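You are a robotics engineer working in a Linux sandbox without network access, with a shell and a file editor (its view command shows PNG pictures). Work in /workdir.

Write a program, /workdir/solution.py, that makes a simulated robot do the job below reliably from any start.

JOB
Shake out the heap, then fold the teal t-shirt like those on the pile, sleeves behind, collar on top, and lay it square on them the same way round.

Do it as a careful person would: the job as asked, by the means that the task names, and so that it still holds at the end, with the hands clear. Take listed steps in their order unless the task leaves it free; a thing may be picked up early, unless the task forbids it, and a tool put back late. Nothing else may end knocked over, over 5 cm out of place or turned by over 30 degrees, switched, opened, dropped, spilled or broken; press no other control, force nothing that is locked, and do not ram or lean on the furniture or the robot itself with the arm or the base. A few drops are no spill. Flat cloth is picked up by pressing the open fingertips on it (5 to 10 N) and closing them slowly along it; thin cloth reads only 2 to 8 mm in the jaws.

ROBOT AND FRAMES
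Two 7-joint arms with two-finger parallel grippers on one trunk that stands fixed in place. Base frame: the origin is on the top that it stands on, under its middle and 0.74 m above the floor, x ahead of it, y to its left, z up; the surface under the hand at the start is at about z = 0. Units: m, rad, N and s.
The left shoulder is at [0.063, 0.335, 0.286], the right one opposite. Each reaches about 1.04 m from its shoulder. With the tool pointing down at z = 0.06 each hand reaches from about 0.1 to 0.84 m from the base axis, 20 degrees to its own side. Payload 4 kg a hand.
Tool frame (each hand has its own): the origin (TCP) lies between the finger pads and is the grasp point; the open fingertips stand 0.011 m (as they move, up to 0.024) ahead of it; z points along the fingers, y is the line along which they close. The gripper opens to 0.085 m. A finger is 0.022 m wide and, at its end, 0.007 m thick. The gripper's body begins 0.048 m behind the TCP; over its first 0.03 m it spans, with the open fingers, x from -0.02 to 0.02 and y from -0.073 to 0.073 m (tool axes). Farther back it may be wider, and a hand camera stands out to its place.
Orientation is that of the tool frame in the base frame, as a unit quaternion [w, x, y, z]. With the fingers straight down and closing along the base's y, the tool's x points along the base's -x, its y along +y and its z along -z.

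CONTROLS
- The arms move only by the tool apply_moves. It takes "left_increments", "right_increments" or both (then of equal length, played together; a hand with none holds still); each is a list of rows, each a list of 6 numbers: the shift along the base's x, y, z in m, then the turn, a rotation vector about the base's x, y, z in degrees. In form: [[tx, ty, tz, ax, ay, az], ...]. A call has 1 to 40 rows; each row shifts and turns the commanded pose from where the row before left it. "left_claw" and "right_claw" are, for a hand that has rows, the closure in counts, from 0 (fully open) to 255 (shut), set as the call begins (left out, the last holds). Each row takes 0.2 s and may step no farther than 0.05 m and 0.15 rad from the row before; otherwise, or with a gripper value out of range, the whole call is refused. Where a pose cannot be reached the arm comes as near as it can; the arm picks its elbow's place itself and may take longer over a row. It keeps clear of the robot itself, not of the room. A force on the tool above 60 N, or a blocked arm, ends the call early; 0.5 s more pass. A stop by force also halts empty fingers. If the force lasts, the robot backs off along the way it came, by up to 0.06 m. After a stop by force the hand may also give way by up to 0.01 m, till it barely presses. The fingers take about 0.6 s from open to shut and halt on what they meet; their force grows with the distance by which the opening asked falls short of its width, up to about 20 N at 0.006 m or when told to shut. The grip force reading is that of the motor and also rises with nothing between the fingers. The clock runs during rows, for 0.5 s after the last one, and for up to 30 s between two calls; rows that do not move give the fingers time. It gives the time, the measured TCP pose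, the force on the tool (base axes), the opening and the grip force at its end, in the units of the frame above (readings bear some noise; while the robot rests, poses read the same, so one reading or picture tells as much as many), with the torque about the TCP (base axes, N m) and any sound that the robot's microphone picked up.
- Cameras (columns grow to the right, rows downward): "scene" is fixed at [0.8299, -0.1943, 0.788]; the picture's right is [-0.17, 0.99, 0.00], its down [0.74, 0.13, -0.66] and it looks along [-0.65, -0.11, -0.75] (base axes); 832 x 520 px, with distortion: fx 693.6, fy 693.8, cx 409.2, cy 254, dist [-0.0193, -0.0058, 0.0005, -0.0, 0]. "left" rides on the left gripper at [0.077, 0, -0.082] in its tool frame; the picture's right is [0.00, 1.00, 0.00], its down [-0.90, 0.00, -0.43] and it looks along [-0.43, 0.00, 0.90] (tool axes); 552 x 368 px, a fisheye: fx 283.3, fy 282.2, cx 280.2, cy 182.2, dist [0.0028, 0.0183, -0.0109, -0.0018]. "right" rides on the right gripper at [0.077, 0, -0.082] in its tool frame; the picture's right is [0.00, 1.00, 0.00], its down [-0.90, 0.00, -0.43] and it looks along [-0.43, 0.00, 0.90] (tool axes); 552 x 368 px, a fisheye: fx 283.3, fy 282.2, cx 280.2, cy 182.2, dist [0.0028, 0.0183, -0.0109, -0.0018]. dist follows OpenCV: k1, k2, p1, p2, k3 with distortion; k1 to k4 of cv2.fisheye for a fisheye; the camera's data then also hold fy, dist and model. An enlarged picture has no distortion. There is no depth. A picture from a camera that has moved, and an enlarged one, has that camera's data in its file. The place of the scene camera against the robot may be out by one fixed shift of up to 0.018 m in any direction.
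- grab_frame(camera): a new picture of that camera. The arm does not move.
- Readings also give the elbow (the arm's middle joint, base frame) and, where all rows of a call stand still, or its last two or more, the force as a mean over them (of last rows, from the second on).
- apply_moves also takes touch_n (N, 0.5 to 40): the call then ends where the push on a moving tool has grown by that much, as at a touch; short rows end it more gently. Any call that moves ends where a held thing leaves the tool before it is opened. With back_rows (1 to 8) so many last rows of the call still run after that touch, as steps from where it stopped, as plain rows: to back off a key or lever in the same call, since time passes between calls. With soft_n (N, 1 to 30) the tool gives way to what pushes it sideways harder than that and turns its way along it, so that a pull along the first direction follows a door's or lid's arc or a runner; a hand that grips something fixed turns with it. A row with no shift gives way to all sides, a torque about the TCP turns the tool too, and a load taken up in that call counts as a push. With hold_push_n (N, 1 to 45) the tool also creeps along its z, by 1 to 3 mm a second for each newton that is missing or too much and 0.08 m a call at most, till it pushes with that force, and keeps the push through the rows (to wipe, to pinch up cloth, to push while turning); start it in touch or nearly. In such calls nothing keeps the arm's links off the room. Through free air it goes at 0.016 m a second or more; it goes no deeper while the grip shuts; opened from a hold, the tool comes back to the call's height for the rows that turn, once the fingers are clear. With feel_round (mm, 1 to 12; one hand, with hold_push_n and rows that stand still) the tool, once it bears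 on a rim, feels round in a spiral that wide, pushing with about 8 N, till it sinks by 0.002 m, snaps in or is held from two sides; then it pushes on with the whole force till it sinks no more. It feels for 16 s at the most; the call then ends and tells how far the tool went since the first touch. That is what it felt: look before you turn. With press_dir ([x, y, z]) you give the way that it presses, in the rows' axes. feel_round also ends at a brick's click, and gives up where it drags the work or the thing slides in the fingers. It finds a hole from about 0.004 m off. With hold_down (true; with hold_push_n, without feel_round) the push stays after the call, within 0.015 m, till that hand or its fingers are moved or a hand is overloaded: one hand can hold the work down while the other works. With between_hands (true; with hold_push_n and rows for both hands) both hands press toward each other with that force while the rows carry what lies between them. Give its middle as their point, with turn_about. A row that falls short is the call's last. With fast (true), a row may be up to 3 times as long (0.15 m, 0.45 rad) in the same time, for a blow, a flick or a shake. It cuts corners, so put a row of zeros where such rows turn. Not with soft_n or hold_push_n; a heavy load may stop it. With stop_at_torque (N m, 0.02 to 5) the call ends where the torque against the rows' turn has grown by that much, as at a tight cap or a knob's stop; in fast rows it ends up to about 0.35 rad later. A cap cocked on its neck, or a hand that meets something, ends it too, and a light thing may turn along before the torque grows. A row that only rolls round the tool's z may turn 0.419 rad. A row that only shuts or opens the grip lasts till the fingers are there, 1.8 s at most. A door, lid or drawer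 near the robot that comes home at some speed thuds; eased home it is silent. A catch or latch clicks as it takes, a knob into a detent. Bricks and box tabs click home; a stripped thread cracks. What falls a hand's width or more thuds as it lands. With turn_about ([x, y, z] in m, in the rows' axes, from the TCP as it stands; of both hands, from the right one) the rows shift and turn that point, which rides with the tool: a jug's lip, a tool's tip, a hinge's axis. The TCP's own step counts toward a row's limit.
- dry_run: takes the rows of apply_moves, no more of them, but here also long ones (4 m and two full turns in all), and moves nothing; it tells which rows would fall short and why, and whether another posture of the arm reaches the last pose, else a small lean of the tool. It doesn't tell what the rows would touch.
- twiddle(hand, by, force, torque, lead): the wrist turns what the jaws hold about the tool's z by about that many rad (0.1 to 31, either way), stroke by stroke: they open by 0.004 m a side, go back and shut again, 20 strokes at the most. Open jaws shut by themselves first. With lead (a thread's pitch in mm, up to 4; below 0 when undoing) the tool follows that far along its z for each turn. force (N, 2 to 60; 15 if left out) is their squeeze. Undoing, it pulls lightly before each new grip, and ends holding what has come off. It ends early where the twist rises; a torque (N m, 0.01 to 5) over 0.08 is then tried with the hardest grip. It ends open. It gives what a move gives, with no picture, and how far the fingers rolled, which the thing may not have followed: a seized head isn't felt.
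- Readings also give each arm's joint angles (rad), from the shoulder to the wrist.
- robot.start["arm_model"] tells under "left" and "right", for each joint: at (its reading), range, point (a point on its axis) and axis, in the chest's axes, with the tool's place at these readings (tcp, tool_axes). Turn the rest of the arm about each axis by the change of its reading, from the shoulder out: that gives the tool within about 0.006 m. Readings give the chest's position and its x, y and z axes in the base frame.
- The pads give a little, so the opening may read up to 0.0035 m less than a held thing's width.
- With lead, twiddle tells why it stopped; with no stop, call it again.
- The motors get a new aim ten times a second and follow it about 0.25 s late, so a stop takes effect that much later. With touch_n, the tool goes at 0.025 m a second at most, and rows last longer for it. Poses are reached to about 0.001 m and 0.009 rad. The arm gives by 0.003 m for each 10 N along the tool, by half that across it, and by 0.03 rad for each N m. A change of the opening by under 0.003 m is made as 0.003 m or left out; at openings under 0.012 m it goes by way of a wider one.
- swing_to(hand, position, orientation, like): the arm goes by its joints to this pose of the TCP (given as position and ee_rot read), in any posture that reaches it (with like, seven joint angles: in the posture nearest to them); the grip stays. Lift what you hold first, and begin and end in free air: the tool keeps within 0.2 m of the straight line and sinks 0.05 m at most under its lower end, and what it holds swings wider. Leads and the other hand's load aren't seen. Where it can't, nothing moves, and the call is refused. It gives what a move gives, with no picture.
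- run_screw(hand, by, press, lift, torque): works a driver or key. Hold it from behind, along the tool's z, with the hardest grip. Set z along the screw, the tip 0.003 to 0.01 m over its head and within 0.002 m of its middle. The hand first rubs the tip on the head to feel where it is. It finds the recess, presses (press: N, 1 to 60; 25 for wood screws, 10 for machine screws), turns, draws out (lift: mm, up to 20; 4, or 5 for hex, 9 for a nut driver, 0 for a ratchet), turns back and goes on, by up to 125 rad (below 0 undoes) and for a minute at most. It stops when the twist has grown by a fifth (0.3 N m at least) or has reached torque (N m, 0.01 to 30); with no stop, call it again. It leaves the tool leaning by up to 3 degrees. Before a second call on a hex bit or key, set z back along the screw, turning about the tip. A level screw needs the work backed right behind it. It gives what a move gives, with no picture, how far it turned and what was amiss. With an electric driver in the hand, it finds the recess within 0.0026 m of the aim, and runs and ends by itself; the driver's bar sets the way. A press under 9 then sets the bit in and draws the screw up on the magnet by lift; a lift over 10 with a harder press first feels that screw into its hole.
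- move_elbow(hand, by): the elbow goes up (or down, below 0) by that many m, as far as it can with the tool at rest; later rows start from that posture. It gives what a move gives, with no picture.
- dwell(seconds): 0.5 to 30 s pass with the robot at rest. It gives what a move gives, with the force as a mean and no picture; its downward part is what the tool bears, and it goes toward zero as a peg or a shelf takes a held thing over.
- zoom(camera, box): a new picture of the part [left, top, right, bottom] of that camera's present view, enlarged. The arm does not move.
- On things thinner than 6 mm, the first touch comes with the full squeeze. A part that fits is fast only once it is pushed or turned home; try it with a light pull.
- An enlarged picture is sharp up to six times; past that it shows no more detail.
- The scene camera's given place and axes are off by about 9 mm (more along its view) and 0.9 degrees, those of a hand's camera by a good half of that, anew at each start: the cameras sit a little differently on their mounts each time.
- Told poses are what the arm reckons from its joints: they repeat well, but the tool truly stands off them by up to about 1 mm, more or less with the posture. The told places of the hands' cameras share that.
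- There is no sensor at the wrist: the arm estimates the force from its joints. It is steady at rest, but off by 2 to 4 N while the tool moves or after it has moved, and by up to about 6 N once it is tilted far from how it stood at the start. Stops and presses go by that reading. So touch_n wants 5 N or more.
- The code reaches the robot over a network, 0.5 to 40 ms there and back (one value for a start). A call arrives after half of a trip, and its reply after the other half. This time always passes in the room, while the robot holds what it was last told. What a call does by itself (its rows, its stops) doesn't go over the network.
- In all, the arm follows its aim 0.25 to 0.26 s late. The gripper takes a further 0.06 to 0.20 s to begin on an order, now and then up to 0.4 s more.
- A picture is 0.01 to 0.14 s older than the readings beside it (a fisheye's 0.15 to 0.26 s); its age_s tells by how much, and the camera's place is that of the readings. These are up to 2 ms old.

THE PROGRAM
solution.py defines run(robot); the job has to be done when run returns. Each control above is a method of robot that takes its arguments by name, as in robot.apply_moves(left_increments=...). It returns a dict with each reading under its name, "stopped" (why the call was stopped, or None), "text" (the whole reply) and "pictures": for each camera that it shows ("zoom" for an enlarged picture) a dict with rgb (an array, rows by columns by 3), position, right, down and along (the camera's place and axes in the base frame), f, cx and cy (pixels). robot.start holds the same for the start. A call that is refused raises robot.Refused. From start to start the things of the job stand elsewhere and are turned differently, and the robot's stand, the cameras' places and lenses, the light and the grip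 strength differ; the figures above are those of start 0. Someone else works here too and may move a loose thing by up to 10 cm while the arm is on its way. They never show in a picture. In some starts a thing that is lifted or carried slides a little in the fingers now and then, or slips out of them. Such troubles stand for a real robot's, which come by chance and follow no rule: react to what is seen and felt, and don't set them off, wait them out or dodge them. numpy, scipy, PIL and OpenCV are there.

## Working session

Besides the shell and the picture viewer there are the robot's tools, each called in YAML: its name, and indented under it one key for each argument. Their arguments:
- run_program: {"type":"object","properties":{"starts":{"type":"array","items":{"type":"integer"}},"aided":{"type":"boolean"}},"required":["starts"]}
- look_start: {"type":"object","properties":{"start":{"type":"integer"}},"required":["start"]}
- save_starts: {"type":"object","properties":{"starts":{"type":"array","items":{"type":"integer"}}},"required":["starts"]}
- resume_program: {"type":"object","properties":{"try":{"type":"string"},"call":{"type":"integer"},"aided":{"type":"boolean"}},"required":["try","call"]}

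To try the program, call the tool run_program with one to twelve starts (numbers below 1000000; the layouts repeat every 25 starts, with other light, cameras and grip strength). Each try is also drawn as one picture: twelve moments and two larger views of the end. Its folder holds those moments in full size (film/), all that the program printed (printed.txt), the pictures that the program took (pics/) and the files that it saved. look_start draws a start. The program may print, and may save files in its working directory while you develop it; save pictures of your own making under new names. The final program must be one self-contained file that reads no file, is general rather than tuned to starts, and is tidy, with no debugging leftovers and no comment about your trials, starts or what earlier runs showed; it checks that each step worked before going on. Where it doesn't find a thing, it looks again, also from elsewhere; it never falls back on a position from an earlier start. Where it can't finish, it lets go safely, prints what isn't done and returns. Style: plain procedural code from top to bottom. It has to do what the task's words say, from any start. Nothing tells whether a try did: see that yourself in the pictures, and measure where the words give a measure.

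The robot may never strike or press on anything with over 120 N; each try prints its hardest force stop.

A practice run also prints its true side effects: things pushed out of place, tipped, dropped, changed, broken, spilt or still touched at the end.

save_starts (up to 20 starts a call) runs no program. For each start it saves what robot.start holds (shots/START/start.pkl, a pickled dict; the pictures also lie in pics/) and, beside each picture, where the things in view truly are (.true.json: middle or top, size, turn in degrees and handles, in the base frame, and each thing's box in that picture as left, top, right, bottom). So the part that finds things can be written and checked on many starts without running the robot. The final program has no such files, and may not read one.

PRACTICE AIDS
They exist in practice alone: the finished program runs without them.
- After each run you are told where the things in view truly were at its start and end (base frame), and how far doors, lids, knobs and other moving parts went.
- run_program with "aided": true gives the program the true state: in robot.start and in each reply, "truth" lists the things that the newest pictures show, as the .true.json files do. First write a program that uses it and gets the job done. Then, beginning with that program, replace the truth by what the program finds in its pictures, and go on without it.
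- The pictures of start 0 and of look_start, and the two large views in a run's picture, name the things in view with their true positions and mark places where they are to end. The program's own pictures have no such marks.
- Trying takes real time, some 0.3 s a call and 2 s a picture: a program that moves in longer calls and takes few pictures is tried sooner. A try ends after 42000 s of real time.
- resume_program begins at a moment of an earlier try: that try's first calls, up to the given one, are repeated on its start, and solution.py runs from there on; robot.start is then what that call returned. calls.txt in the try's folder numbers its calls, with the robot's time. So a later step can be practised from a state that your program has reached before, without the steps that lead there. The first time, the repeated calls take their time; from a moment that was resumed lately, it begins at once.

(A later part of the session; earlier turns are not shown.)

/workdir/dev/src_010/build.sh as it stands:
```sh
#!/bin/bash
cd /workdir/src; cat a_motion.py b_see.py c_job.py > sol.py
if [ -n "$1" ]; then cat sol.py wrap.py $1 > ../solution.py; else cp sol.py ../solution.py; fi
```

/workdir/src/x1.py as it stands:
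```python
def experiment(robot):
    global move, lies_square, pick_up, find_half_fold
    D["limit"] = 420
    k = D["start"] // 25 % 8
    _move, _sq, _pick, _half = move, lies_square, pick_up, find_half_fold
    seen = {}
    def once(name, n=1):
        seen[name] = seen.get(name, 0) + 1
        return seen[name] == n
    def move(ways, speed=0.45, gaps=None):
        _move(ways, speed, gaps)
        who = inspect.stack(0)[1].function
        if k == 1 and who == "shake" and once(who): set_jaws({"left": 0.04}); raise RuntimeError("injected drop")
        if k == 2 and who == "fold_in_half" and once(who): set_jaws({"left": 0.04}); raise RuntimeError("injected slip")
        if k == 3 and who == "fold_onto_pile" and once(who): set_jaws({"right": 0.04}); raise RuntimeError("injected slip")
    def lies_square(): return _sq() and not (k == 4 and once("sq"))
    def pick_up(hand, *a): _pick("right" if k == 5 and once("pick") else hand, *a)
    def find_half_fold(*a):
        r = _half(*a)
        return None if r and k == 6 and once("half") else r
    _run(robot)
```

```bash
cd /workdir; cat src/b_see.py
```

```text
# ---------------------------------------------------------------- seeing

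def pixels(picture, points, mount=np.zeros(6)):
    """Where points show in a hand's fisheye picture; mount is the camera's shift and turn on its mount."""
    frame = np.array([picture["right"], picture["down"], picture["along"]])
    local = ((points - np.array(picture["position"])) @ frame.T - mount[:3]) @ turn(mount[3:])
    radius = np.hypot(local[..., 0], local[..., 1]) + 1e-12
    angle = np.arctan2(radius, local[..., 2])
    bent = angle * np.polyval(np.r_[picture["dist"][::-1], 1], np.minimum(angle, 1.2) ** 2)
    return local[..., :2] * (bent / radius)[..., None] * [picture["f"], picture["fy"]] + [picture["cx"], picture["cy"]]


def take_picture(hand):
    """A picture from a hand's camera, once the arm has come to rest."""
    rig["reply"] = rig["robot"].dwell(seconds=0.5)
    return dict(rig["robot"].grab_frame(camera=hand)["pictures"][hand], hand=hand)


def balanced(rgb):
    """The colours of a picture, scaled so that the bright table top is a neutral grey."""
    light = rgb.sum(-1)
    return (rgb * (200 / np.median(rgb[light >= np.percentile(light, 85)], axis=0))).astype(np.float32)


def plan_view(picture, height):
    """The picture redrawn as seen from straight above, true for things at this height."""
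    points = np.dstack([PLAN, np.full(PLAN.shape[:2], height)])
    uv = pixels(picture, points, rig["mount"][picture["hand"]]).astype(np.float32)
    return cv2.remap(balanced(picture["rgb"]), uv[..., 0], uv[..., 1], cv2.INTER_LINEAR)


def disc(radius):
    return cv2.getStructuringElement(cv2.MORPH_ELLIPSE, (2 * round(radius / CELL) + 1,) * 2)


def teal_patches(view, region=True):
    """Filled masks of the teal things in a plan view, largest first."""
    colour = cv2.GaussianBlur(view, (0, 0), 0.7)
    tint = (colour[..., 1:].min(-1) - colour[..., 0]) / (colour.sum(-1) + 30)
    teal = tint > 0.45 * np.median(np.r_[tint[tint > 0.07], 0.1])
    teal = cv2.morphologyEx((teal & region).astype(np.uint8), cv2.MORPH_OPEN, disc(CELL))
    rims = sorted(cv2.findContours(teal, cv2.RETR_EXTERNAL, cv2.CHAIN_APPROX_NONE)[0], key=cv2.contourArea)[::-1]
    return [cv2.drawContours(np.zeros_like(teal), [rim], 0, 1, -1) for rim in rims
            if cv2.contourArea(rim) * CELL ** 2 > 0.002]


def outline(patch):
    """The rim of a patch, anticlockwise, with one point a cell."""
    rim = max(cv2.findContours(patch, cv2.RETR_EXTERNAL, cv2.CHAIN_APPROX_NONE)[0], key=len)[:, 0]
    rim = gaussian_filter1d(PLAN[rim[:, 1], rim[:, 0]], 1.2, axis=0, mode="wrap")
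    if cv2.contourArea(rim.astype(np.float32), True) < 0:
        rim = rim[::-1]
    run_of = np.r_[0, np.cumsum(np.linalg.norm(np.diff(rim, axis=0), axis=1))]
    return np.stack([np.interp(np.arange(0, run_of[-1], CELL), run_of, column) for column in rim.T], 1)


def find_print(view, patch):
    """The white chest print on a patch as two points on its long axis, right one first, or None."""
    inside = cv2.erode(patch, disc(0.012)) > 0
    if not inside.any():
        return None
    red = view[..., 0]
    cloth, brightest = np.median(red[inside]), np.percentile(red[inside], 99.7)
    if brightest < 1.45 * cloth:
        return None
    white = np.clip((red - cloth) / (brightest - cloth) - 0.3, 0, 0.5) * inside
    count, labels = cv2.connectedComponents(cv2.dilate((white > 0.1).astype(np.uint8), disc(0.012)))
    for label in sorted(range(1, count), key=lambda k: -white[labels == k].sum())[:3]:
        points, weights = PLAN[labels == label], white[labels == label]
        middle = np.average(points, axis=0, weights=weights)
        spread, directions = np.linalg.eigh(np.cov(points.T, aweights=weights, bias=True))
        if 0.006 ** 2 < spread[0] < 0.024 ** 2 and 0.028 ** 2 < spread[1] < 0.055 ** 2:
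            arm = directions[:, 1] * np.sqrt(spread[1]) * (1 if directions[1, 1] > 0 else -1)
            return np.array([middle - arm, middle + arm])
    return None


def find_pile(picture, height):
    """The teal oblong with a print on it: its middle, yaw (from collar to fold), length, width and print."""
    view = plan_view(picture, height)
    for patch in teal_patches(view):
        rim, mark = outline(patch), find_print(view, patch)
        _, sides, angle = cv2.minAreaRect(rim.astype(np.float32))
        if mark is None or patch.sum() * CELL ** 2 < 0.8 * np.prod(sides) or not 0.2 < min(sides) <= max(sides) < 0.45:
            continue
        yaw = near_angle(angle, bearing(mark[1] - mark[0]) - 90, 90)
        along, across = axes(yaw) @ (rim - mark.mean(0)).T
        left, right = (np.median(across[(abs(along) < 0.12) & (across * side > 0)]) for side in (1, -1))
        collar, fold = along.min(), np.median(along[(abs(across) < 0.1) & (along > 0)])
        middle = mark.mean(0) + np.array([collar + fold, left + right]) / 2 @ axes(yaw)
        return {"middle": middle, "yaw": yaw, "length": fold - collar, "width": left - right, "top": height,
                "print": mark, "slant": bearing(mark[1] - mark[0]) - yaw, "near": rim[:, 1].min()}
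    return None


def true_up_camera(pictures, height):
    """Fit the right camera's seat to views of the pile's print from all round; gives the pile's height."""
    seen = []
    for picture in pictures:
        view = plan_view(picture, height)
        for patch in teal_patches(view):
            mark = find_print(view, patch)
            if mark is not None and np.linalg.norm(mark - rig["pile"]["print"], axis=1).max() < 0.05:
                seen.append((picture, pixels(picture, np.c_[mark, [height] * 2])))
    if len(seen) < 4:
        return None

    def misfit(x):
        mark = np.c_[x[6:10].reshape(2, 2), [x[10]] * 2]
        off = np.array([pixels(picture, mark, x[:6]) - uv for picture, uv in seen])
        return np.r_[off.mean(1).ravel() / 0.4, (off[:, 1] - off[:, 0]).ravel() / 1.5, x[:3] / 0.004, x[3:6] / 0.008]

    fit = least_squares(misfit, np.r_[np.zeros(6), rig["pile"]["print"].ravel(), height], x_scale=0.01)
    if np.abs(fit.fun).max() > 5:
        return None
    rig["mount"]["right"] = fit.x[:6]
    return fit.x[10]


def find_table_edge(picture):
    """x of the table's far edge: where its bright top ends, beside the pile."""
    x, y = PLAN[:, 0, 0], PLAN[0, :, 1]
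    red = plan_view(picture, 0)[:, (y < rig["pile"]["near"] - 0.03) & (y > -0.65), 0]
    light = np.percentile(red, 60, axis=1)
    in_view = np.roll(red.min(1) > 0, -5) & (x > rig["pile"]["middle"][0] + 0.05)
    return x[np.argmin(gaussian_filter1d(light, 1.5, order=1) * in_view)]


def beside_pile():
    """Mask of the part of the plan view in which the shirt is worked on."""
    behind = PLAN[..., 0] < rig["pile"]["middle"][0] - rig["pile"]["length"] / 2 - 0.04
    return (PLAN[..., 1] > -0.85) & ((PLAN[..., 1] < rig["pile"]["near"] - 0.015) | behind)


def grip_on_tip(patch, tip, depth=0.042):
    """(x, y, yaw) for pinching a tip of cloth: a little inside it, closing where the cloth is narrowest."""
    cloth = PLAN[patch > 0]
    spot = cloth[np.linalg.norm(cloth - tip, axis=1) < depth].mean(0)
    near = cloth[np.linalg.norm(cloth - spot, axis=1) < 0.06] - spot
    yaw = min(range(0, 180, 10), key=lambda a: np.exp(-(near @ axes(a)[0] / 0.02) ** 2).sum())
    return spot[0], spot[1], yaw


def find_tip(patch, shift):
    """The point of a patch that is farthest from its middle so shifted, on the table and clear of the pile."""
    free = (PLAN[..., 0] < rig["edge"] - 0.015) & (PLAN[..., 1] < rig["pile"]["near"] - 0.04) & (PLAN[..., 1] > -0.73)
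    for foot in (rig["shoulder"]["right"][:2], np.zeros(2)):
        free &= np.linalg.norm(PLAN - foot, axis=-1) > 0.17
    score = np.linalg.norm(PLAN - PLAN[patch > 0].mean(0) - shift, axis=-1) * patch * free
    return PLAN.reshape(-1, 2)[score.argmax()] if score.any() else None


def find_yoke(rim, reach=5):
    """Indices of the two collar tips on an outline that shows the neck and both shoulders, or None.
    reach is how many points of HALF_YOKE beyond the neck have to match on each side."""
    count = len(rim)
    before, after = unit(rim - np.roll(rim, 7, 0)), unit(np.roll(rim, -7, 0) - rim)
    bend = np.arctan2(before[:, 0] * after[:, 1] - before[:, 1] * after[:, 0], (before * after).sum(1))
    tips = np.flatnonzero((bend > 0.5) & (bend >= np.max([np.roll(bend, k) for k in range(-6, 7)], axis=0)))
    half = HALF_YOKE[:reach + 1]
    shape = np.vstack([half[::-1] * [-1, 1], [[0, 0.019]], half]) @ [1, 1j]
    steps = np.round(np.array([0, 0.03, 0.07, 0.11, SHOULDER])[:reach] / CELL).astype(int)
    best, least = None, 0.0026 * reach
    for a in tips:
        for b in a + (tips - a) % count:
            if not 0.13 < (b - a) * CELL < 0.21:
                continue
            points = rim[np.r_[a - steps[::-1], a + (b - a) * np.arange(1, 4) // 4, b + steps] % count] @ [1, 1j]
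            points, model = points - points.mean(), shape - shape.mean()
            points = points * np.exp(-1j * np.angle(points @ model.conj()))
            dip = (points[reach + 1] - (points[reach - 1] + points[reach + 3]) / 2).imag
            misfit = np.sqrt(np.mean(np.abs(points - model) ** 2))
            if dip > 0.008 and misfit < least:
                best, least = (a, b), misfit
    return best


def find_shoulders(patch):
    """Each hand's (x, y, yaw) for pinching a shoulder, or None where they don't both lie free."""
    rim = outline(patch)
    yoke = find_yoke(rim)
    if yoke is None:
        return None
    spots = []
    for i in (yoke[0] - round(SHOULDER / CELL), yoke[1] + round(SHOULDER / CELL)):
        yaw = bearing(rim[(i + 12) % len(rim)] - rim[(i - 12) % len(rim)])
        spots.append(np.r_[rim[i % len(rim)] + 0.01 * axes(yaw)[1], yaw])
    right, left = sorted(spots, key=lambda spot: spot[1])
    if max(left[0], right[0]) > rig["edge"] - 0.02 or left[1] - right[1] < 0.05:
        return None
    return {hand: (x, y, near_angle(yaw, bearing(right - left), 180)) for hand, (x, y, yaw) in zip(HANDS, (left, right))}


def find_half_fold(view, patch):
    """A shirt lying front up with its lower half under it: middle of the fold, yaw toward it and length."""
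    mark = find_print(view, patch)
    if mark is None:
        return None
    rim, chest = outline(patch), mark.mean(0)
    yaw = bearing(mark[1] - mark[0]) - rig["pile"]["slant"]
    along, across = axes(yaw) @ (rim - chest).T
    on_fold = (along > 0) & (abs(across) < 0.15)
    slope, depth = np.polyfit(across[on_fold], along[on_fold], 1)
    bow = np.abs(along[on_fold] - depth - slope * across[on_fold]).max()
    if abs(yaw) > 20 or bow > 0.015 or min(across.max(), -across.min()) < 0.19:
        return None
    yaw -= np.degrees(np.arctan(slope)) / 2
    collar = np.array([-PRINT_DEPTH, 0])
    yoke = find_yoke(rim, 2)
    if yoke is not None:
        seen = axes(yaw) @ (rim[np.array(yoke) % len(rim)].mean(0) - chest)
        collar = seen if np.linalg.norm(seen - collar) < 0.025 else collar
    return {"fold": chest + np.array([depth, collar[1] / 2]) @ axes(yaw), "yaw": yaw, "length": depth - collar[0],
            "skew": slope}
```

```bash
cd /workdir; cat src/c_job.py
```

```text
# ---------------------------------------------------------------- looking about

def look_down(y, height=0.46, x=0.355):
    """A picture from the right hand, high over the table at y, with the left arm out of the way."""
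    move({"left": [parked("left") if y > -0.25 else at(0.38, 0.1, 0.3, -45)],
          "right": [at(x, y, height, 0, lean=130 * (0.45 - x), firm=3)]}, 0.5, dict.fromkeys(HANDS, OPEN))
    return take_picture("right")


def measure_pile(height):
    """Measure the pile from straight above, looking along the table until it shows."""
    last = [rig["pile"]["middle"][1]] if "pile" in rig else []
    for y in last + [0.1, -0.15, -0.4, 0.25]:
        pile = find_pile(look_down(y, 0.42), height)
        if pile and abs(pile["middle"][1] - y) > 0.05:
            pile = find_pile(look_down(min(pile["middle"][1], 0.25), 0.42), height)
        if pile:
            rig["pile"] = pile
            return
    raise RuntimeError("no pile of folded shirts is in sight")


def survey():
    """Find the pile and its height, true up the right camera, and find the table's edge."""
    swing("left", parked("left"))
    swing("right", at(0.4, -0.2, 0.4, 0))
    for _ in range(3):
        measure_pile(0.04)
        pictures = [take_picture("right")]
        for yaw, lean, back, z in ((-30, 0, -0.03, 0.16), (60, 45, 0.16, 0.2), (150, 15, 0.0, 0.38)):
            move({"right": [at(*(rig["pile"]["print"].mean(0) - back * axes(yaw)[0]), z, yaw, lean, 3)]})
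            pictures.append(take_picture("right"))
        pictures.append(look_down(-0.32))
        height = true_up_camera(pictures, 0.04)
        pile = height and find_pile(pictures[0], height)
        if pile:
            rig["pile"] = pile
            rig["edge"] = find_table_edge(pictures[-1])
            return
    raise RuntimeError("the views of the pile don't agree")


def see_shirt(picture):
    """Plan view and patch of the shirt beside the pile; the patch is None where there is none."""
    pile = find_pile(picture, rig["pile"]["top"])
    if pile:
        shift = (pile["print"] - rig["pile"]["print"]).mean(0)
        if 0.015 < np.linalg.norm(shift) < 0.15:
            rig["pile"].update(middle=rig["pile"]["middle"] + shift, near=rig["pile"]["near"] + shift[1],
                               print=pile["print"])
    view = plan_view(picture, 0.004)
    patches = teal_patches(view, beside_pile())
    return view, patches[0] if patches else None


def see_heap():
    """The same for the heap, seen from right over it so that its height doesn't shift its outline."""
    over = np.array([0.355, -0.32])
    for _ in range(2):
        view, patch = see_shirt(look_down(over[1], x=over[0]))
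        off = 0 if patch is None else PLAN[patch > 0].mean(0) - over
        if np.linalg.norm(off) < 0.05:
            break
        over = np.clip(over + 0.85 * off, [0.28, -0.6], [0.46, 0])
    return view, patch


# ---------------------------------------------------------------- shaking out

def pick_up(hand, x, y, yaw, height=0.0):
    """Take the shirt with one hand, with the other out of the way."""
    yaw = near_angle(yaw, outward(hand, (x, y)), 180)
    move({hand: [at(x, y, 0.25, yaw)], OTHER[hand]: [parked(OTHER[hand])]}, 0.5)
    pinch({hand: (x, y, yaw)}, 0.075, height + 0.002)


def shake(hand):
    """Lift the shirt clear of the table with the hand that holds it, and shake it till it hangs out."""
    x, y, z, yaw = where(hand)[:4]
    top = (0.38, -0.25) if hand == "left" else (0.53, -0.18)
    halfway = max((x + top[0]) / 2, top[0] - 0.1), (y + top[1]) / 2
    move({hand: [at(x, y, max(z, 0.2), yaw), at(*halfway, max(z, 0.55), outward(hand, halfway)),
                 at(*top, 0.88, outward(hand, top), 70)], OTHER[hand]: [parked(OTHER[hand])]}, 0.35)
    jerk = np.array([0, 0, 0.1, 0, 0, 0])
    play({hand: [-jerk, 0 * jerk, jerk, 0 * jerk] * 3}, fast=True)


def take_lowest_corner(hand):
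    """Trail the hanging shirt on the table and pinch its end with the other hand; gives the free span."""
    other, side = OTHER[hand], SIDE[hand]
    if hand == "left":
        landing, y, lean = (0.33, -0.47), min(rig["pile"]["near"] - 0.03, -0.06), 40
    else:
        landing, y, lean = (0.47, -0.18), -0.56, 15
    watching = at(0.38, y - side * 0.47, 0.28, -side * 90, lean=-20)
    move({hand: [at(*landing, 0.8, outward(hand, landing), lean + 35)]}, 0.3)
    for z in (0.6, 0.45, 0.3):
        yaw = outward(hand, (0.38, y))
        move({hand: [at(*np.add(landing, (0.38, y)) / 2, z + 0.02, yaw, lean), at(0.38, y, z, yaw, lean)],
              other: [parked(other), watching]}, 0.24, {other: OPEN})
        patches = teal_patches(plan_view(take_picture(other), 0.008), beside_pile())
        if not patches:
            continue
        rim = outline(patches[0])
        tip = rim[np.argmin(side * rim[:, 1])]
        trail = side * (y - tip[1])
        if trail > 0.11:
            spot_x, spot_y, yaw = grip_on_tip(patches[0], tip)
            pinch({other: (spot_x, spot_y, np.clip(near_angle(yaw, -90, 180), -130, -50))}, 0.065, 0.001)
            return min(z + trail - 0.08, 0.72)
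    raise RuntimeError("no end of the shirt trails on the table")


def spread(span):
    """Stretch the shirt between the hands, lower it beyond the table's edge and draw it in flat."""
    edge = rig["edge"]
    left = min(rig["pile"]["near"] - 0.04, -0.1, span / 2 - 0.42)
    right = max(left - span, -0.82)
    path = [(edge - 0.07, 0.55), (edge + 0.11, 0.5), (edge + 0.11, 0.23), (edge - 0.07, 0.08)]
    ways = {}
    for hand, y, end in (("left", left, (0.14, left)), ("right", right, (0.05 + max(right + 0.72, 0), max(right, -0.735)))):
        now = where(hand)
        first = at(0.43, (now[1] + y) / 2, max(now[2], 0.3), -80)
        ways[hand] = [first] + [at(x, y, z, -85) for x, z in path] + [at(end[0] + 0.03, y, 0.06, -85), at(*end, 0.02, -85)]
    move({hand: way[:3] for hand, way in ways.items()}, 0.3)
    move({hand: way[3:] for hand, way in ways.items()}, 0.245)
    let_go(HANDS, 0.05)


def shake_out(hand):
    shake(hand)
    spread(take_lowest_corner(hand))


# ---------------------------------------------------------------- folding

def fold_in_half(shoulders, length):
    """Hang the shirt by its shoulders, lay its lower half down going out and the rest on it coming back."""
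    pinch(shoulders, 0.04)
    span = np.clip(np.linalg.norm(np.subtract(shoulders["left"], shoulders["right"])[:2]), 0.38, 0.42)
    middle = np.clip(rig["pile"]["near"] - 0.33, -0.47, -0.39)
    fold = rig["edge"] - 0.028
    upper = length - 0.059
    lower = SHIRT_LENGTH - length
    y = {hand: middle + SIDE[hand] * span / 2 for hand in HANDS}

    def hanging(*path):
        return {hand: [at(x, y[hand] + aside, z, -90, SIDE[hand] * SLOPE, 3, -25) for x, aside, z in path]
                for hand in HANDS}

    def lying(*path):
        return {hand: [at(x, y[hand], z, -90 - SIDE[hand] * SLOPE, firm=firm) for x, z, firm in path] for hand in HANDS}

    ways = hanging((0.3, 0.03, 0.6), (fold - lower - 0.04, 0.03, 0.62))
    move({hand: [at(*spot[:2], 0.2, spot[2])] + ways[hand] for hand, spot in shoulders.items()}, 0.3)
    set_jaws(dict.fromkeys(HANDS, 0))
    move(hanging((fold - lower + 0.12, 0.02, 0.53), (fold + 0.03, 0, upper + 0.03)), 0.2)
    move(lying((fold - upper + 0.06, 0.06, 3), (fold - upper - 0.006, 0.006, 30)), 0.2)
    let_go(HANDS, 0.035)


def fold_onto_pile(half):
    """Lift the shirt along its left side fold, so that this side hangs behind it, and lay it on the pile:
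    the right sleeve and side first, then the front over them."""
    pile = rig["pile"]
    side = (pile["width"] + EASE) / 2
    ridge = SIDE_GAP / 2
    front = 2 * side - ridge
    hem = SHIRT_LENGTH - half["length"]
    from_fold = {"left": -0.025, "right": 0.022 - min(hem, half["length"] - 0.035)}
    spots = {hand: (*(half["fold"] + np.array([from_fold[hand], side]) @ axes(half["yaw"])), half["yaw"])
             for hand in HANDS}
    pinch(spots, SIDE_GAP, 0.002, STAGES)
    fold = (pile["length"] + half["length"]) / 4 - EASE / 2
    twist = {"left": 0, "right": 20}    # keeps the overhanging collar from curling back

    def both(*path):
        return {hand: [at(*(pile["middle"] + np.array([fold + from_fold[hand], across]) @ axes(pile["yaw"])),
                          pile["top"] + z, pile["yaw"] + twist[hand] * (z > 0.1), firm=firm)
                       for across, z, firm in path] for hand in HANDS}

    ways = both((0.185 - side, front + 0.23, 1))
    move({hand: [at(x, y - 0.05, 0.2, yaw + twist[hand]), at(x, y, 0.52, yaw + twist[hand])] + ways[hand]
          for hand, (x, y, yaw) in spots.items()}, 0.24)
    set_jaws(dict.fromkeys(HANDS, 0))
    move(both((0.08 - side, front + 0.12, 1), (-0.052 - side, front + 0.046, 1)), 0.18)
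    move(both((-0.042 - side, front + 0.02, 1), (side - ridge - 0.052, 0.06, 3), (side - ridge + 0.003, 0.014, 30)), 0.18)
    set_jaws(dict.fromkeys(HANDS, 0.03))
    move(both((side + 0.01, 0.03, 3)), 0.1)
    let_go(HANDS, 0.03)


def lies_square():
    """Whether the pile, with the shirt on it, has kept its outline and shows the print in its place."""
    pile = rig["pile"]
    now = find_pile(look_down(pile["middle"][1], 0.42), pile["top"] + 0.01)
    if now is None:
        return False
    shift = np.abs(axes(pile["yaw"]) @ (now["middle"] - pile["middle"]))
    overhang = shift + np.array([now["length"] - pile["length"], now["width"] - pile["width"]]) / 2
    return overhang.max() < 0.02 and np.abs(now["print"] - pile["print"]).max() < 0.025


def take_off_pile(tries):
    """Pinch the shirt where it lies on the pile, at another place each time."""
    pile = rig["pile"]
    place = np.array([(-0.145, 0.08), (0, 0), (0.09, 0.07), (0, -0.08)][tries % 4])
    pick_up("left", *(pile["middle"] + place @ axes(pile["yaw"])), pile["yaw"], pile["top"])


# ---------------------------------------------------------------- the job

def next_step(job):
    """See how things stand and do the step that follows from it; gives True when the job is done."""
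    holding = [hand for hand in HANDS if holds(hand)]
    halved, job["halved"] = job["halved"], False
    if holding:
        if rig["reply"][OTHER[holding[0]] + "_finger_gap"] < 0.025:
            let_go([OTHER[holding[0]]])
        shake_out(holding[0])
        job["shakes"] += 1
        return False

    view, patch = see_shirt(look_down(-0.39, x=0.43)) if job["shakes"] else see_heap()
    if patch is None:
        job["searches"] += 1
        take_off_pile(job["searches"] - 1)
        return False

    if job["shakes"] and job["failures"] < 2:
        length = rig["pile"]["length"] + EASE
        half = find_half_fold(view, patch)
        if half and abs(half["length"] - length) < 0.018 and abs(half["skew"]) < 0.1:
            measure_pile(rig["pile"]["top"])
            fold_onto_pile(half)
            return lies_square()
        shoulders = None if halved else find_shoulders(patch)
        if shoulders:
            fold_in_half(shoulders, length)
            job["halved"] = True
            return False

    # A failed half fold is taken up by its left sleeve; the right hand turns it round if it came down on its face.
    tip = find_tip(patch, (0, -0.3) if halved else (0, 0))
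    if tip is None:
        raise RuntimeError("no part of the shirt lies within reach")
    face_down = halved and find_print(view, patch) is None
    pick_up("right" if face_down or tip[1] < -0.36 else "left", *grip_on_tip(patch, tip, 0.042 + 0.03 * job["failures"]))
    return False


def stand_clear():
    """Put down on the table whatever is still held, and take both hands up and away."""
    troubles = RuntimeError, rig["robot"].Refused
    for hand in HANDS:
        with suppress(*troubles):
            if holds(hand):
                let_go([OTHER[hand]])
                yaw = outward(hand, (0.36, -0.3))
                move({hand: [at(0.36, -0.25, 0.8, yaw, 60), at(0.36, -0.3, 0.12, yaw)], OTHER[hand]: [parked(OTHER[hand])]},
                     0.24)
    with suppress(*troubles):
        let_go(HANDS, OPEN)
    with suppress(*troubles):
        move({hand: [parked(hand)] for hand in HANDS})


def run(robot):
    model = robot.start["arm_model"]
    joints = {hand: np.array(model[hand]["point"]) + robot.start["chest position"] for hand in HANDS}
    chain = np.vstack([np.array(model["left"]["point"])[1::2], model["left"]["tcp"]])
    rig.clear()
    rig.update(robot=robot, reply=robot.start, aim={}, mount=dict.fromkeys(HANDS, np.zeros(6)),
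               shoulder={hand: np.r_[joints[hand][0, :2], joints[hand][1, 2]] for hand in HANDS},
               links=np.linalg.norm(np.diff(chain, axis=0), axis=1))
    read_aims()
    job = {"shakes": 0, "halved": False, "searches": 0, "failures": 0}
    done = False
    for _ in range(STEPS):
        try:
            if "edge" not in rig:
                survey()
            done, job["failures"] = next_step(job), 0
        except (RuntimeError, robot.Refused) as trouble:
            print("A step failed:", trouble)
            job["failures"] += 1
        if done or job["failures"] > 5:
            break
    stand_clear()
    print("The shirt lies folded on the pile." if done else "Not done: the shirt does not lie neatly folded on the pile.")
```

```bash
cd /workdir; grep -n STAGES src/*.py solution.py dev/m6.py dev/mock.py; cat src/wrap.py; cat dev/m6.py; cat dev/mock.py
```

```text
src/c_job.py:174:    pinch(spots, SIDE_GAP, 0.002, STAGES)
src/sol.py:693:    pinch(spots, SIDE_GAP, 0.002, STAGES)
solution.py:693:    pinch(spots, SIDE_GAP, 0.002, STAGES)


# ======================= dev wrapper =======================
import os, time, pickle, inspect
np.set_printoptions(precision=3, suppress=True, linewidth=220, legacy="1.25")
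_run = run
D = dict(n=0, calls=0, t0=time.time(), limit=1e9)
class Stop(Exception): pass
def log(*a):
    with open("log.txt", "a") as f: _print(*a, file=f)
_print = print
def print(*a):
    log("PRINT", *a); D["prints"] = D.get("prints", 0) + 1
    if D["prints"] <= 3: _print(*a)
def short(v):
    if isinstance(v, dict): return {k: short(x) for k, x in v.items()} if "rgb" not in v else "pic"
    if isinstance(v, np.ndarray): return np.round(v, 4).tolist() if v.size < 20 else "arr"
    if isinstance(v, (list, tuple)): return [short(x) for x in v]
    if isinstance(v, (float, np.floating)): return round(float(v), 4)
    return v
class Proxy:
    def __init__(s, r):
        s.r = r; s.Refused = r.Refused; s.start = r.start
        if "arm_model" not in s.start:
            z = pickle.load(open("/workdir/shots/0/start.pkl", "rb")); s.start = {**z, **s.start}
    def __getattr__(s, name):
        def f(**k):
            try: r = getattr(s.r, name)(**k)
            except s.Refused as e:
                log("   !! refused", name, e); raise
            D["calls"] += 1
            with open("trace.pkl", "ab") as o: pickle.dump((name, k, {x: r[x] for x in r if x not in ("pictures", "truth")}), o)
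            who = [x.function for x in inspect.stack(0)[1:] if x.function not in ("play", "follow", "move", "f", "g", "take_picture")][:2]
            if name == "grab_frame":
                D["n"] += 1; cam = k["camera"]; tag = f"p{D['n']:03d}_{cam}_{D.pop('tag', None) or who[-1]}"
                pickle.dump((dict(r["pictures"][cam], hand=cam, mount=rig["mount"].get(cam)), r.get("truth")), open(tag + ".pkl", "wb"))
                log("  ", tag, "call", D["calls"], *[(t["own_corners"], t["neck"], t["lies_open"], t["top_z"]) for t in r.get("truth") or [] if "neck" in t])
            else:
                log(f"[{time.time()-D['t0']:.0f}s t={r['t']:.1f} c{D['calls']}] {'' if name == 'apply_moves' else name} {'<'.join(who)}", *[f"| {h[0]} {np.array(r[h+'_position'])} F{np.round(r[h+'_ft_force']).astype(int)} g{r[h+'_finger_gap']*1000:.1f}/{r[h+'_gripper_force']:.0f} q{np.round(r[h+'_joint angles'],1)}" for h in HANDS])
                if r["stopped"]: log("   !! stopped", r["stopped"])
                for key in r:
                    if "reach" in key or "sound" in key or "slid" in key: log("   !!", key, r[key])
                if r["t"] > D["limit"]: raise Stop()
            return r
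        return f
def traced(name):
    fn = globals()[name]
    def g(*a, **k):
        r = fn(*a, **k); log("  ->", name, short(r)); return r
    globals()[name] = g
def snap(tag, *cams):
    for c in cams: D["tag"] = tag; rig["robot"].grab_frame(camera=c)
def run(robot):
    D["start"] = int(os.getcwd().split("start")[-1].split("_")[0])
    for n in ("find_pile", "true_up_camera", "find_table_edge", "find_tip", "grip_on_tip", "find_shoulders", "find_half_fold", "take_lowest_corner", "lies_square"):
        if n in globals(): traced(n)
    try:
        experiment(Proxy(robot))
    except Stop:
        print("dev time limit")
    log("mount", rig["mount"]["right"])
from mock import *
import inspect
from l1 import ortho, teal
st=int(sys.argv[1]); d=f'/tmp/m_start{st}'; os.makedirs(d,exist_ok=True); os.chdir(d); os.system('rm -f *')
m=load()
def tex(f,z):
    d=pickle.load(open('/workdir/runs/'+f,'rb')); p=d[0] if isinstance(d,tuple) else d
    return ortho(p,-0.1,0.75,-0.9,0.7,z)
pile=tex('004_start0/p001_left_.pkl',0.039); pm=cv2.morphologyEx((teal(pile)>0.05).astype(np.uint8),cv2.MORPH_CLOSE,np.ones((25,25))); pm[:,:420]=0
def table(f):
    t=tex(f,0.004); k=cv2.morphologyEx((teal(t)>0.05).astype(np.uint8),cv2.MORPH_CLOSE,np.ones((3,3))); k[:,415:]=0
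    k=cv2.drawContours(k*0,[max(cv2.findContours(k,0,1)[0],key=cv2.contourArea)],0,1,-1)
    o=np.zeros_like(t); o[:]=(200,195,180); o[334:]=(110,100,90); o[k>0]=t[k>0]; return o
TX={'heap':table('004_start0/p005_right_.pkl'),'diag':table('007_start5/p005_right_diag.pkl'),'tip':np.roll(table('007_start5/p001_right_tip.pkl'),-40,1),'z':np.roll(table('009_start5/p006_right_z.pkl'),15,0)}
TX['z'][334:]=(110,100,90); TX['z'][290:325]=TX['z'][280:315].copy()
rng=np.random.default_rng(st); mount=np.r_[rng.normal(0,0.003,3),rng.normal(0,0.006,3)]; print('true mount',mount.round(4))
state=['heap']
def pics(s,cam):
    if cam=='scene': return s.start['pictures']['scene'],None
    p=dict(s.start['pictures'][cam]); t,R=s.cmd[cam]; a=np.radians(25.5)
    F=np.array([[0,1,0],[-np.cos(a),0,-np.sin(a)],[-np.sin(a),0,np.cos(a)]])@R.T
    p.update(position=t+R@[0.077,0,-0.082],right=F[0],down=F[1],along=F[2])
    u,v=np.meshgrid((np.arange(552)-p['cx'])/p['f'],(np.arange(368)-p['cy'])/p['fy']); r=np.hypot(u,v)+1e-9
    th=np.linspace(0,1.3,200); th=np.interp(r,th*np.polyval(np.r_[p['dist'][::-1],1],th**2),th)
    ray=np.stack([u/r*np.sin(th),v/r*np.sin(th),np.cos(th)],-1)@Rot.from_rotvec(mount[3:]).as_matrix().T@F; o=p['position']+mount[:3]@F
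    def hit(T,z):
        k=(z-o[2])/np.minimum(ray[...,2],-1e-3); q=o+ray*k[...,None]
        return cv2.remap(T,((q[...,1]+0.9)/0.002).astype('f4'),((q[...,0]+0.1)/0.002).astype('f4'),cv2.INTER_LINEAR,borderValue=(90,90,90) if T.ndim==3 else 0)
    names=[x.function for x in inspect.stack(0)]
    if 'fold_in_half' in names: state[0]='z'
    if 'take_lowest_corner' in names: state[0]='diag'
    im=hit(TX['tip' if 'take_lowest_corner' in names else state[0]],0.002); k=hit(pm,0.039)>0; im[k]=hit(pile,0.039)[k]; p['rgb']=im
    return p,None
r=Robot(st%25,None,pics); m.run(r)
os.system('grep -E "\\->|mount" log.txt | cut -c1-230')
import inspect, sys, os, pickle, importlib.util, numpy as np, cv2
from scipy.spatial.transform import Rotation as Rot
sys.path.insert(0,'/workdir/dev')
import emu
from ikfit import step
class Robot:
    class Refused(Exception): pass
    def __init__(s, start=0, q=None, pics=None):
        s.start=pickle.load(open(f'/workdir/shots/{start}/start.pkl','rb')); emu.set_arms(s.start)
        s.q={h:np.array(q[h] if q else s.start[h+'_joint angles'],float) for h in emu.HANDS}
        s.cmd={h:emu.fk(h,s.q[h])[:2] for h in emu.HANDS}; s.t=0; s.gap={h:0.085 for h in emu.HANDS}; s.pics=pics; s.n=0
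        if q: s.start={**s.start,**s.read()}
    def read(s):
        r={'t':s.t,'stopped':None,'text':'','pictures':{}}
        for h in emu.HANDS:
            p,R=emu.fk(h,s.q[h])[:2]; q=Rot.from_matrix(R).as_quat()
            r.update({h+'_position':list(p),h+'_ee_rot':[q[3],*q[:3]],h+'_ft_force':[0,0,0],h+'_finger_gap':s.gap[h],h+'_gripper_force':0,h+'_joint angles':list(s.q[h])})
        return r
    def apply_moves(s,**k):
        n=max(len(k.get(h+'_increments',[])) for h in emu.HANDS); assert 1<=n<=40
        worst=9; err=0; back=9; mx={h:np.zeros(7) for h in emu.HANDS}; f=3 if k.get('fast') else 1
        for h in emu.HANDS:
            if h+'_claw' in k: assert h+'_increments' in k; s.gap[h]=max(0.004,0.085*(1-k[h+'_claw']/255))
        for i in range(n):
            for h in emu.HANDS:
                if h+'_increments' not in k: continue
                r=np.array(k[h+'_increments'][i],float); assert np.linalg.norm(r[:3])<=0.05*f+1e-6 and np.radians(np.linalg.norm(r[3:]))<=0.15*f+1e-6,r
                p,R=s.cmd[h]; s.cmd[h]=(p+r[:3],cv2.Rodrigues(np.radians(r[3:]))[0]@R)
                s.q[h]=step(h,step(h,s.q[h],p+r[:3]/2,cv2.Rodrigues(np.radians(r[3:])/2)[0]@R),*s.cmd[h])
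                lo,hi=emu.S['arm'][h]['range'].T; over=np.maximum(s.q[h]-hi,lo-s.q[h]); err=max(err,over.max()); mx[h]=np.where(abs(s.q[h])>abs(mx[h]),s.q[h],mx[h])
                b=emu.balls(h,s.q[h]); back=min(back,(b[:,0]-b[:,3]).min())
            worst=min(worst,emu.gapof(emu.balls('left',s.q['left']),emu.balls('right',s.q['right'])))
        s.t+=0.2*n+0.5; s.n+=1
        s.bad=getattr(s,'bad',[])
        if worst<0.01 or err>0.15 or back<-0.235: s.bad.append(([x.function for x in inspect.stack(0) if x.function not in ('apply_moves','play','follow','move')][:2],round(worst,3),round(err,2),round(back,2),*[np.round(mx[h],1) for h in emu.HANDS]))
        if not getattr(s,'quiet',0): print(f'{s.n:3d} t={s.t:5.1f} rows {n:2d} gap {worst:.3f} over {err:.2f} back {back:.2f}',*[np.round(s.cmd[h][0],2) for h in emu.HANDS],*[np.round(mx[h],1) for h in emu.HANDS],'<<<<' if worst<0.02 or err>0.004 or back<-0.22 else '')
        return s.read()
    def swing_to(s,hand,position,orientation,like=None):
        o=orientation; s.cmd[hand]=(np.array(position),Rot.from_quat([*o[1:],o[0]]).as_matrix())
        q0=s.q[hand]; s.q[hand],e=emu.ik(hand,*s.cmd[hand],like); s.t+=0.8+abs(q0-s.q[hand]).max()/0.35; s.n+=1
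        if not getattr(s,'quiet',0): print(s.n,'swing',hand,np.round(position,2),round(e,3),np.round(s.q[hand],1))
        return s.read()
    def dwell(s,seconds): s.t+=seconds; return s.read()
    def grab_frame(s,camera):
        r=s.read(); p,t=s.pics(s,camera); r['pictures']={camera:p}; r['truth']=t; return r
def load(path='/workdir/solution.py'):
    sp=importlib.util.spec_from_file_location('sol',path); m=importlib.util.module_from_spec(sp); sp.loader.exec_module(m); return m
```

```bash
cd /workdir; sed -i 's/pinch(spots, SIDE_GAP, 0.002, STAGES)/pinch(spots, SIDE_GAP, 0.002)/' src/c_job.py; src/build.sh x1.py; python3 -m pyflakes src/sol.py 2>&1 | head; cd dev; python3 m6.py 0 2>&1 | tail -32 | cut -c1-220
```

```text
python3.13: No module named pyflakes
  -> find_half_fold None
  -> find_shoulders {'left': [0.1904, -0.1249, -24.4859], 'right': [0.4657, -0.4266, -74.6915]}
  -> find_pile {'middle': [0.3665, 0.1251], 'yaw': 2.9879, 'length': 0.3365, 'width': 0.2604, 'top': 0.0395, 'print': [[0.3835, 0.088], [0.3821, 0.1627]], 'slant': 88.0623, 'near': -0.012}
  -> find_half_fold None
  -> find_tip [0.146, -0.088]
  -> grip_on_tip [0.1419, -0.1059, 100]
mount [ 0.    -0.     0.001  0.    -0.002  0.002]
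 [ 0.19 -0.12  0.02] [ 0.47 -0.43  0.02] [ 1.3  0.8 -0.   1.8  0.   0.6 -0.9] [-0.3  0.7 -0.   2.   0.1  0.5 -1.1] 
220 t=383.0 rows  1 gap 0.130 over 0.00 back 0.00 [ 0.19 -0.12  0.02] [ 0.47 -0.43  0.02] [ 1.3  0.8 -0.   1.8  0.   0.6 -0.9] [-0.3  0.7 -0.   2.   0.1  0.5 -1.1] 
221 t=383.7 rows  1 gap 0.130 over 0.00 back 0.00 [ 0.19 -0.12  0.02] [ 0.47 -0.43  0.02] [ 1.3  0.8 -0.   1.8  0.   0.6 -0.9] [-0.3  0.7 -0.   2.   0.1  0.5 -1.1] 
222 t=387.0 rows 14 gap 0.104 over 0.00 back -0.07 [ 0.19 -0.15  0.64] [ 0.18 -0.56  0.64] [ 1.4  0.7 -0.2  1.7  0.3  1.9 -0.9] [-1.   0.6  0.3  1.9 -0.4  1.9 -1.1] 
223 t=387.7 rows  1 gap 0.104 over 0.00 back -0.07 [ 0.19 -0.15  0.64] [ 0.18 -0.56  0.64] [ 1.3  0.3 -0.2  0.5  0.2  1.9  0.2] [-1.  -0.3  0.3  1.1 -0.2  1.9 -0.4] 
224 t=391.0 rows 14 gap 0.118 over 0.00 back -0.06 [ 0.56 -0.18  0.34] [ 0.56 -0.6   0.34] [ 1.3  0.6 -0.1  1.2  0.2  1.8  0.7] [-1.   0.6  0.3  1.2 -0.7  1.9 -0.6] 
225 t=393.9 rows 12 gap 0.102 over 0.00 back -0.00 [ 0.25 -0.19  0.03] [ 0.25 -0.59  0.03] [ 1.1  0.9 -0.2  1.5  0.2  0.9  0.8] [-0.8  0.6  0.3  2.2 -0.7  1.5 -0.6] 
226 t=394.6 rows  1 gap 0.102 over 0.00 back -0.00 [ 0.25 -0.19  0.03] [ 0.25 -0.59  0.03] [ 1.1  0.9 -0.2  1.5  0.2  0.8  0.6] [-0.8  0.6  0.2  2.2 -0.3  0.4  0.1] 
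227 t=395.7 rows  3 gap 0.092 over 0.00 back -0.00 [ 0.25 -0.19  0.17] [ 0.25 -0.59  0.17] [ 1.1  0.8 -0.2  1.4  0.1  1.1  0.7] [-0.7  0.4  0.4  2.2 -0.3  0.8 -0.1] 
228 t=397.4 rows  6 gap 0.121 over 0.00 back -0.00 [0.38 0.1  0.32] [ 0.43 -0.39  0.48] [ 1.1  0.6 -0.2  1.6  0.1  1.4  0.6] [-0.6  0.2  0.3  2.1 -0.1  1.8  0.2] 
229 t=399.6 rows  6 gap 0.283 over 0.00 back -0.10 [0.44 0.44 0.32] [ 0.14 -0.11  0.27] [ 0.7  0.2  0.6  1.7 -0.1  1.4  0.4] [ 0.4 -0.2 -0.7  2.1 -0.1  1.7  0.7] 
230 t=400.5 rows  2 gap 0.287 over 0.00 back -0.02 [0.44 0.44 0.32] [ 0.14 -0.11  0.16] [0. 0. 0. 0. 0. 0. 0.] [ 0.5  0.1 -0.8  2.3  0.2  1.   0.6] 
231 swing right [ 0.14 -0.11  0.16] 0.0 [ 1.2  0.1 -0.1  2.4  0.   0.7  0.5]
232 t=404.6 rows  3 gap 0.287 over 0.00 back 0.01 [0.44 0.44 0.32] [ 0.14 -0.1   0.04] [0. 0. 0. 0. 0. 0. 0.] [ 1.3  0.5 -0.1  2.5  0.1  0.5  0.5] 
233 t=405.7 rows  3 gap 0.287 over 0.00 back 0.01 [0.44 0.44 0.32] [ 0.14 -0.11  0.02] [0. 0. 0. 0. 0. 0. 0.] [1.3 0.6 0.  2.5 0.1 0.2 0.4] 
234 t=406.4 rows  1 gap 0.287 over 0.00 back 0.01 [0.44 0.44 0.32] [ 0.14 -0.1   0.02] [0. 0. 0. 0. 0. 0. 0.] [1.3 0.6 0.  2.5 0.1 0.2 0.4] 
235 t=407.1 rows  1 gap 0.287 over 0.00 back 0.01 [0.44 0.44 0.32] [ 0.14 -0.1   0.02] [0. 0. 0. 0. 0. 0. 0.] [1.3 0.6 0.  2.5 0.1 0.2 0.4] 
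236 t=407.8 rows  1 gap 0.287 over 0.00 back 0.01 [0.44 0.44 0.32] [ 0.14 -0.1   0.02] [0. 0. 0. 0. 0. 0. 0.] [1.3 0.5 0.  2.5 0.1 0.2 0.4] 
237 t=408.5 rows  1 gap 0.286 over 0.00 back 0.01 [0.44 0.44 0.32] [ 0.14 -0.1   0.03] [0. 0. 0. 0. 0. 0. 0.] [1.3 0.5 0.  2.5 0.1 0.2 0.4] 
238 t=409.2 rows  1 gap 0.286 over 0.00 back 0.01 [0.44 0.44 0.32] [ 0.14 -0.1   0.03] [0. 0. 0. 0. 0. 0. 0.] [1.3 0.5 0.  2.5 0.1 0.2 0.4] 
239 t=409.9 rows  1 gap 0.286 over 0.00 back 0.01 [0.44 0.44 0.32] [ 0.14 -0.1   0.03] [0. 0. 0. 0. 0. 0. 0.] [1.3 0.5 0.  2.5 0.1 0.2 0.4] 
240 t=413.4 rows 15 gap 0.287 over 0.00 back -0.02 [0.44 0.44 0.32] [ 0.51 -0.19  0.89] [ 0.2  0.2  0.6  1.6 -0.1  1.4  0.4] [ 1.2  0.4  0.5  2.5 -0.1  1.9  0.5] 
241 t=416.3 rows 12 gap 0.492 over 0.00 back -0.05 [0.44 0.44 0.32] [ 0.51 -0.19  0.89] [0. 0. 0. 0. 0. 0. 0.] [ 2.4 -0.4  1.4  1.2  1.   1.4 -0.5] 
242 swing right [ 0.51 -0.19  0.89] 0.0 [ 0.3  0.1  0.   0.5 -0.   1.4  0. ]
dev time limit
```

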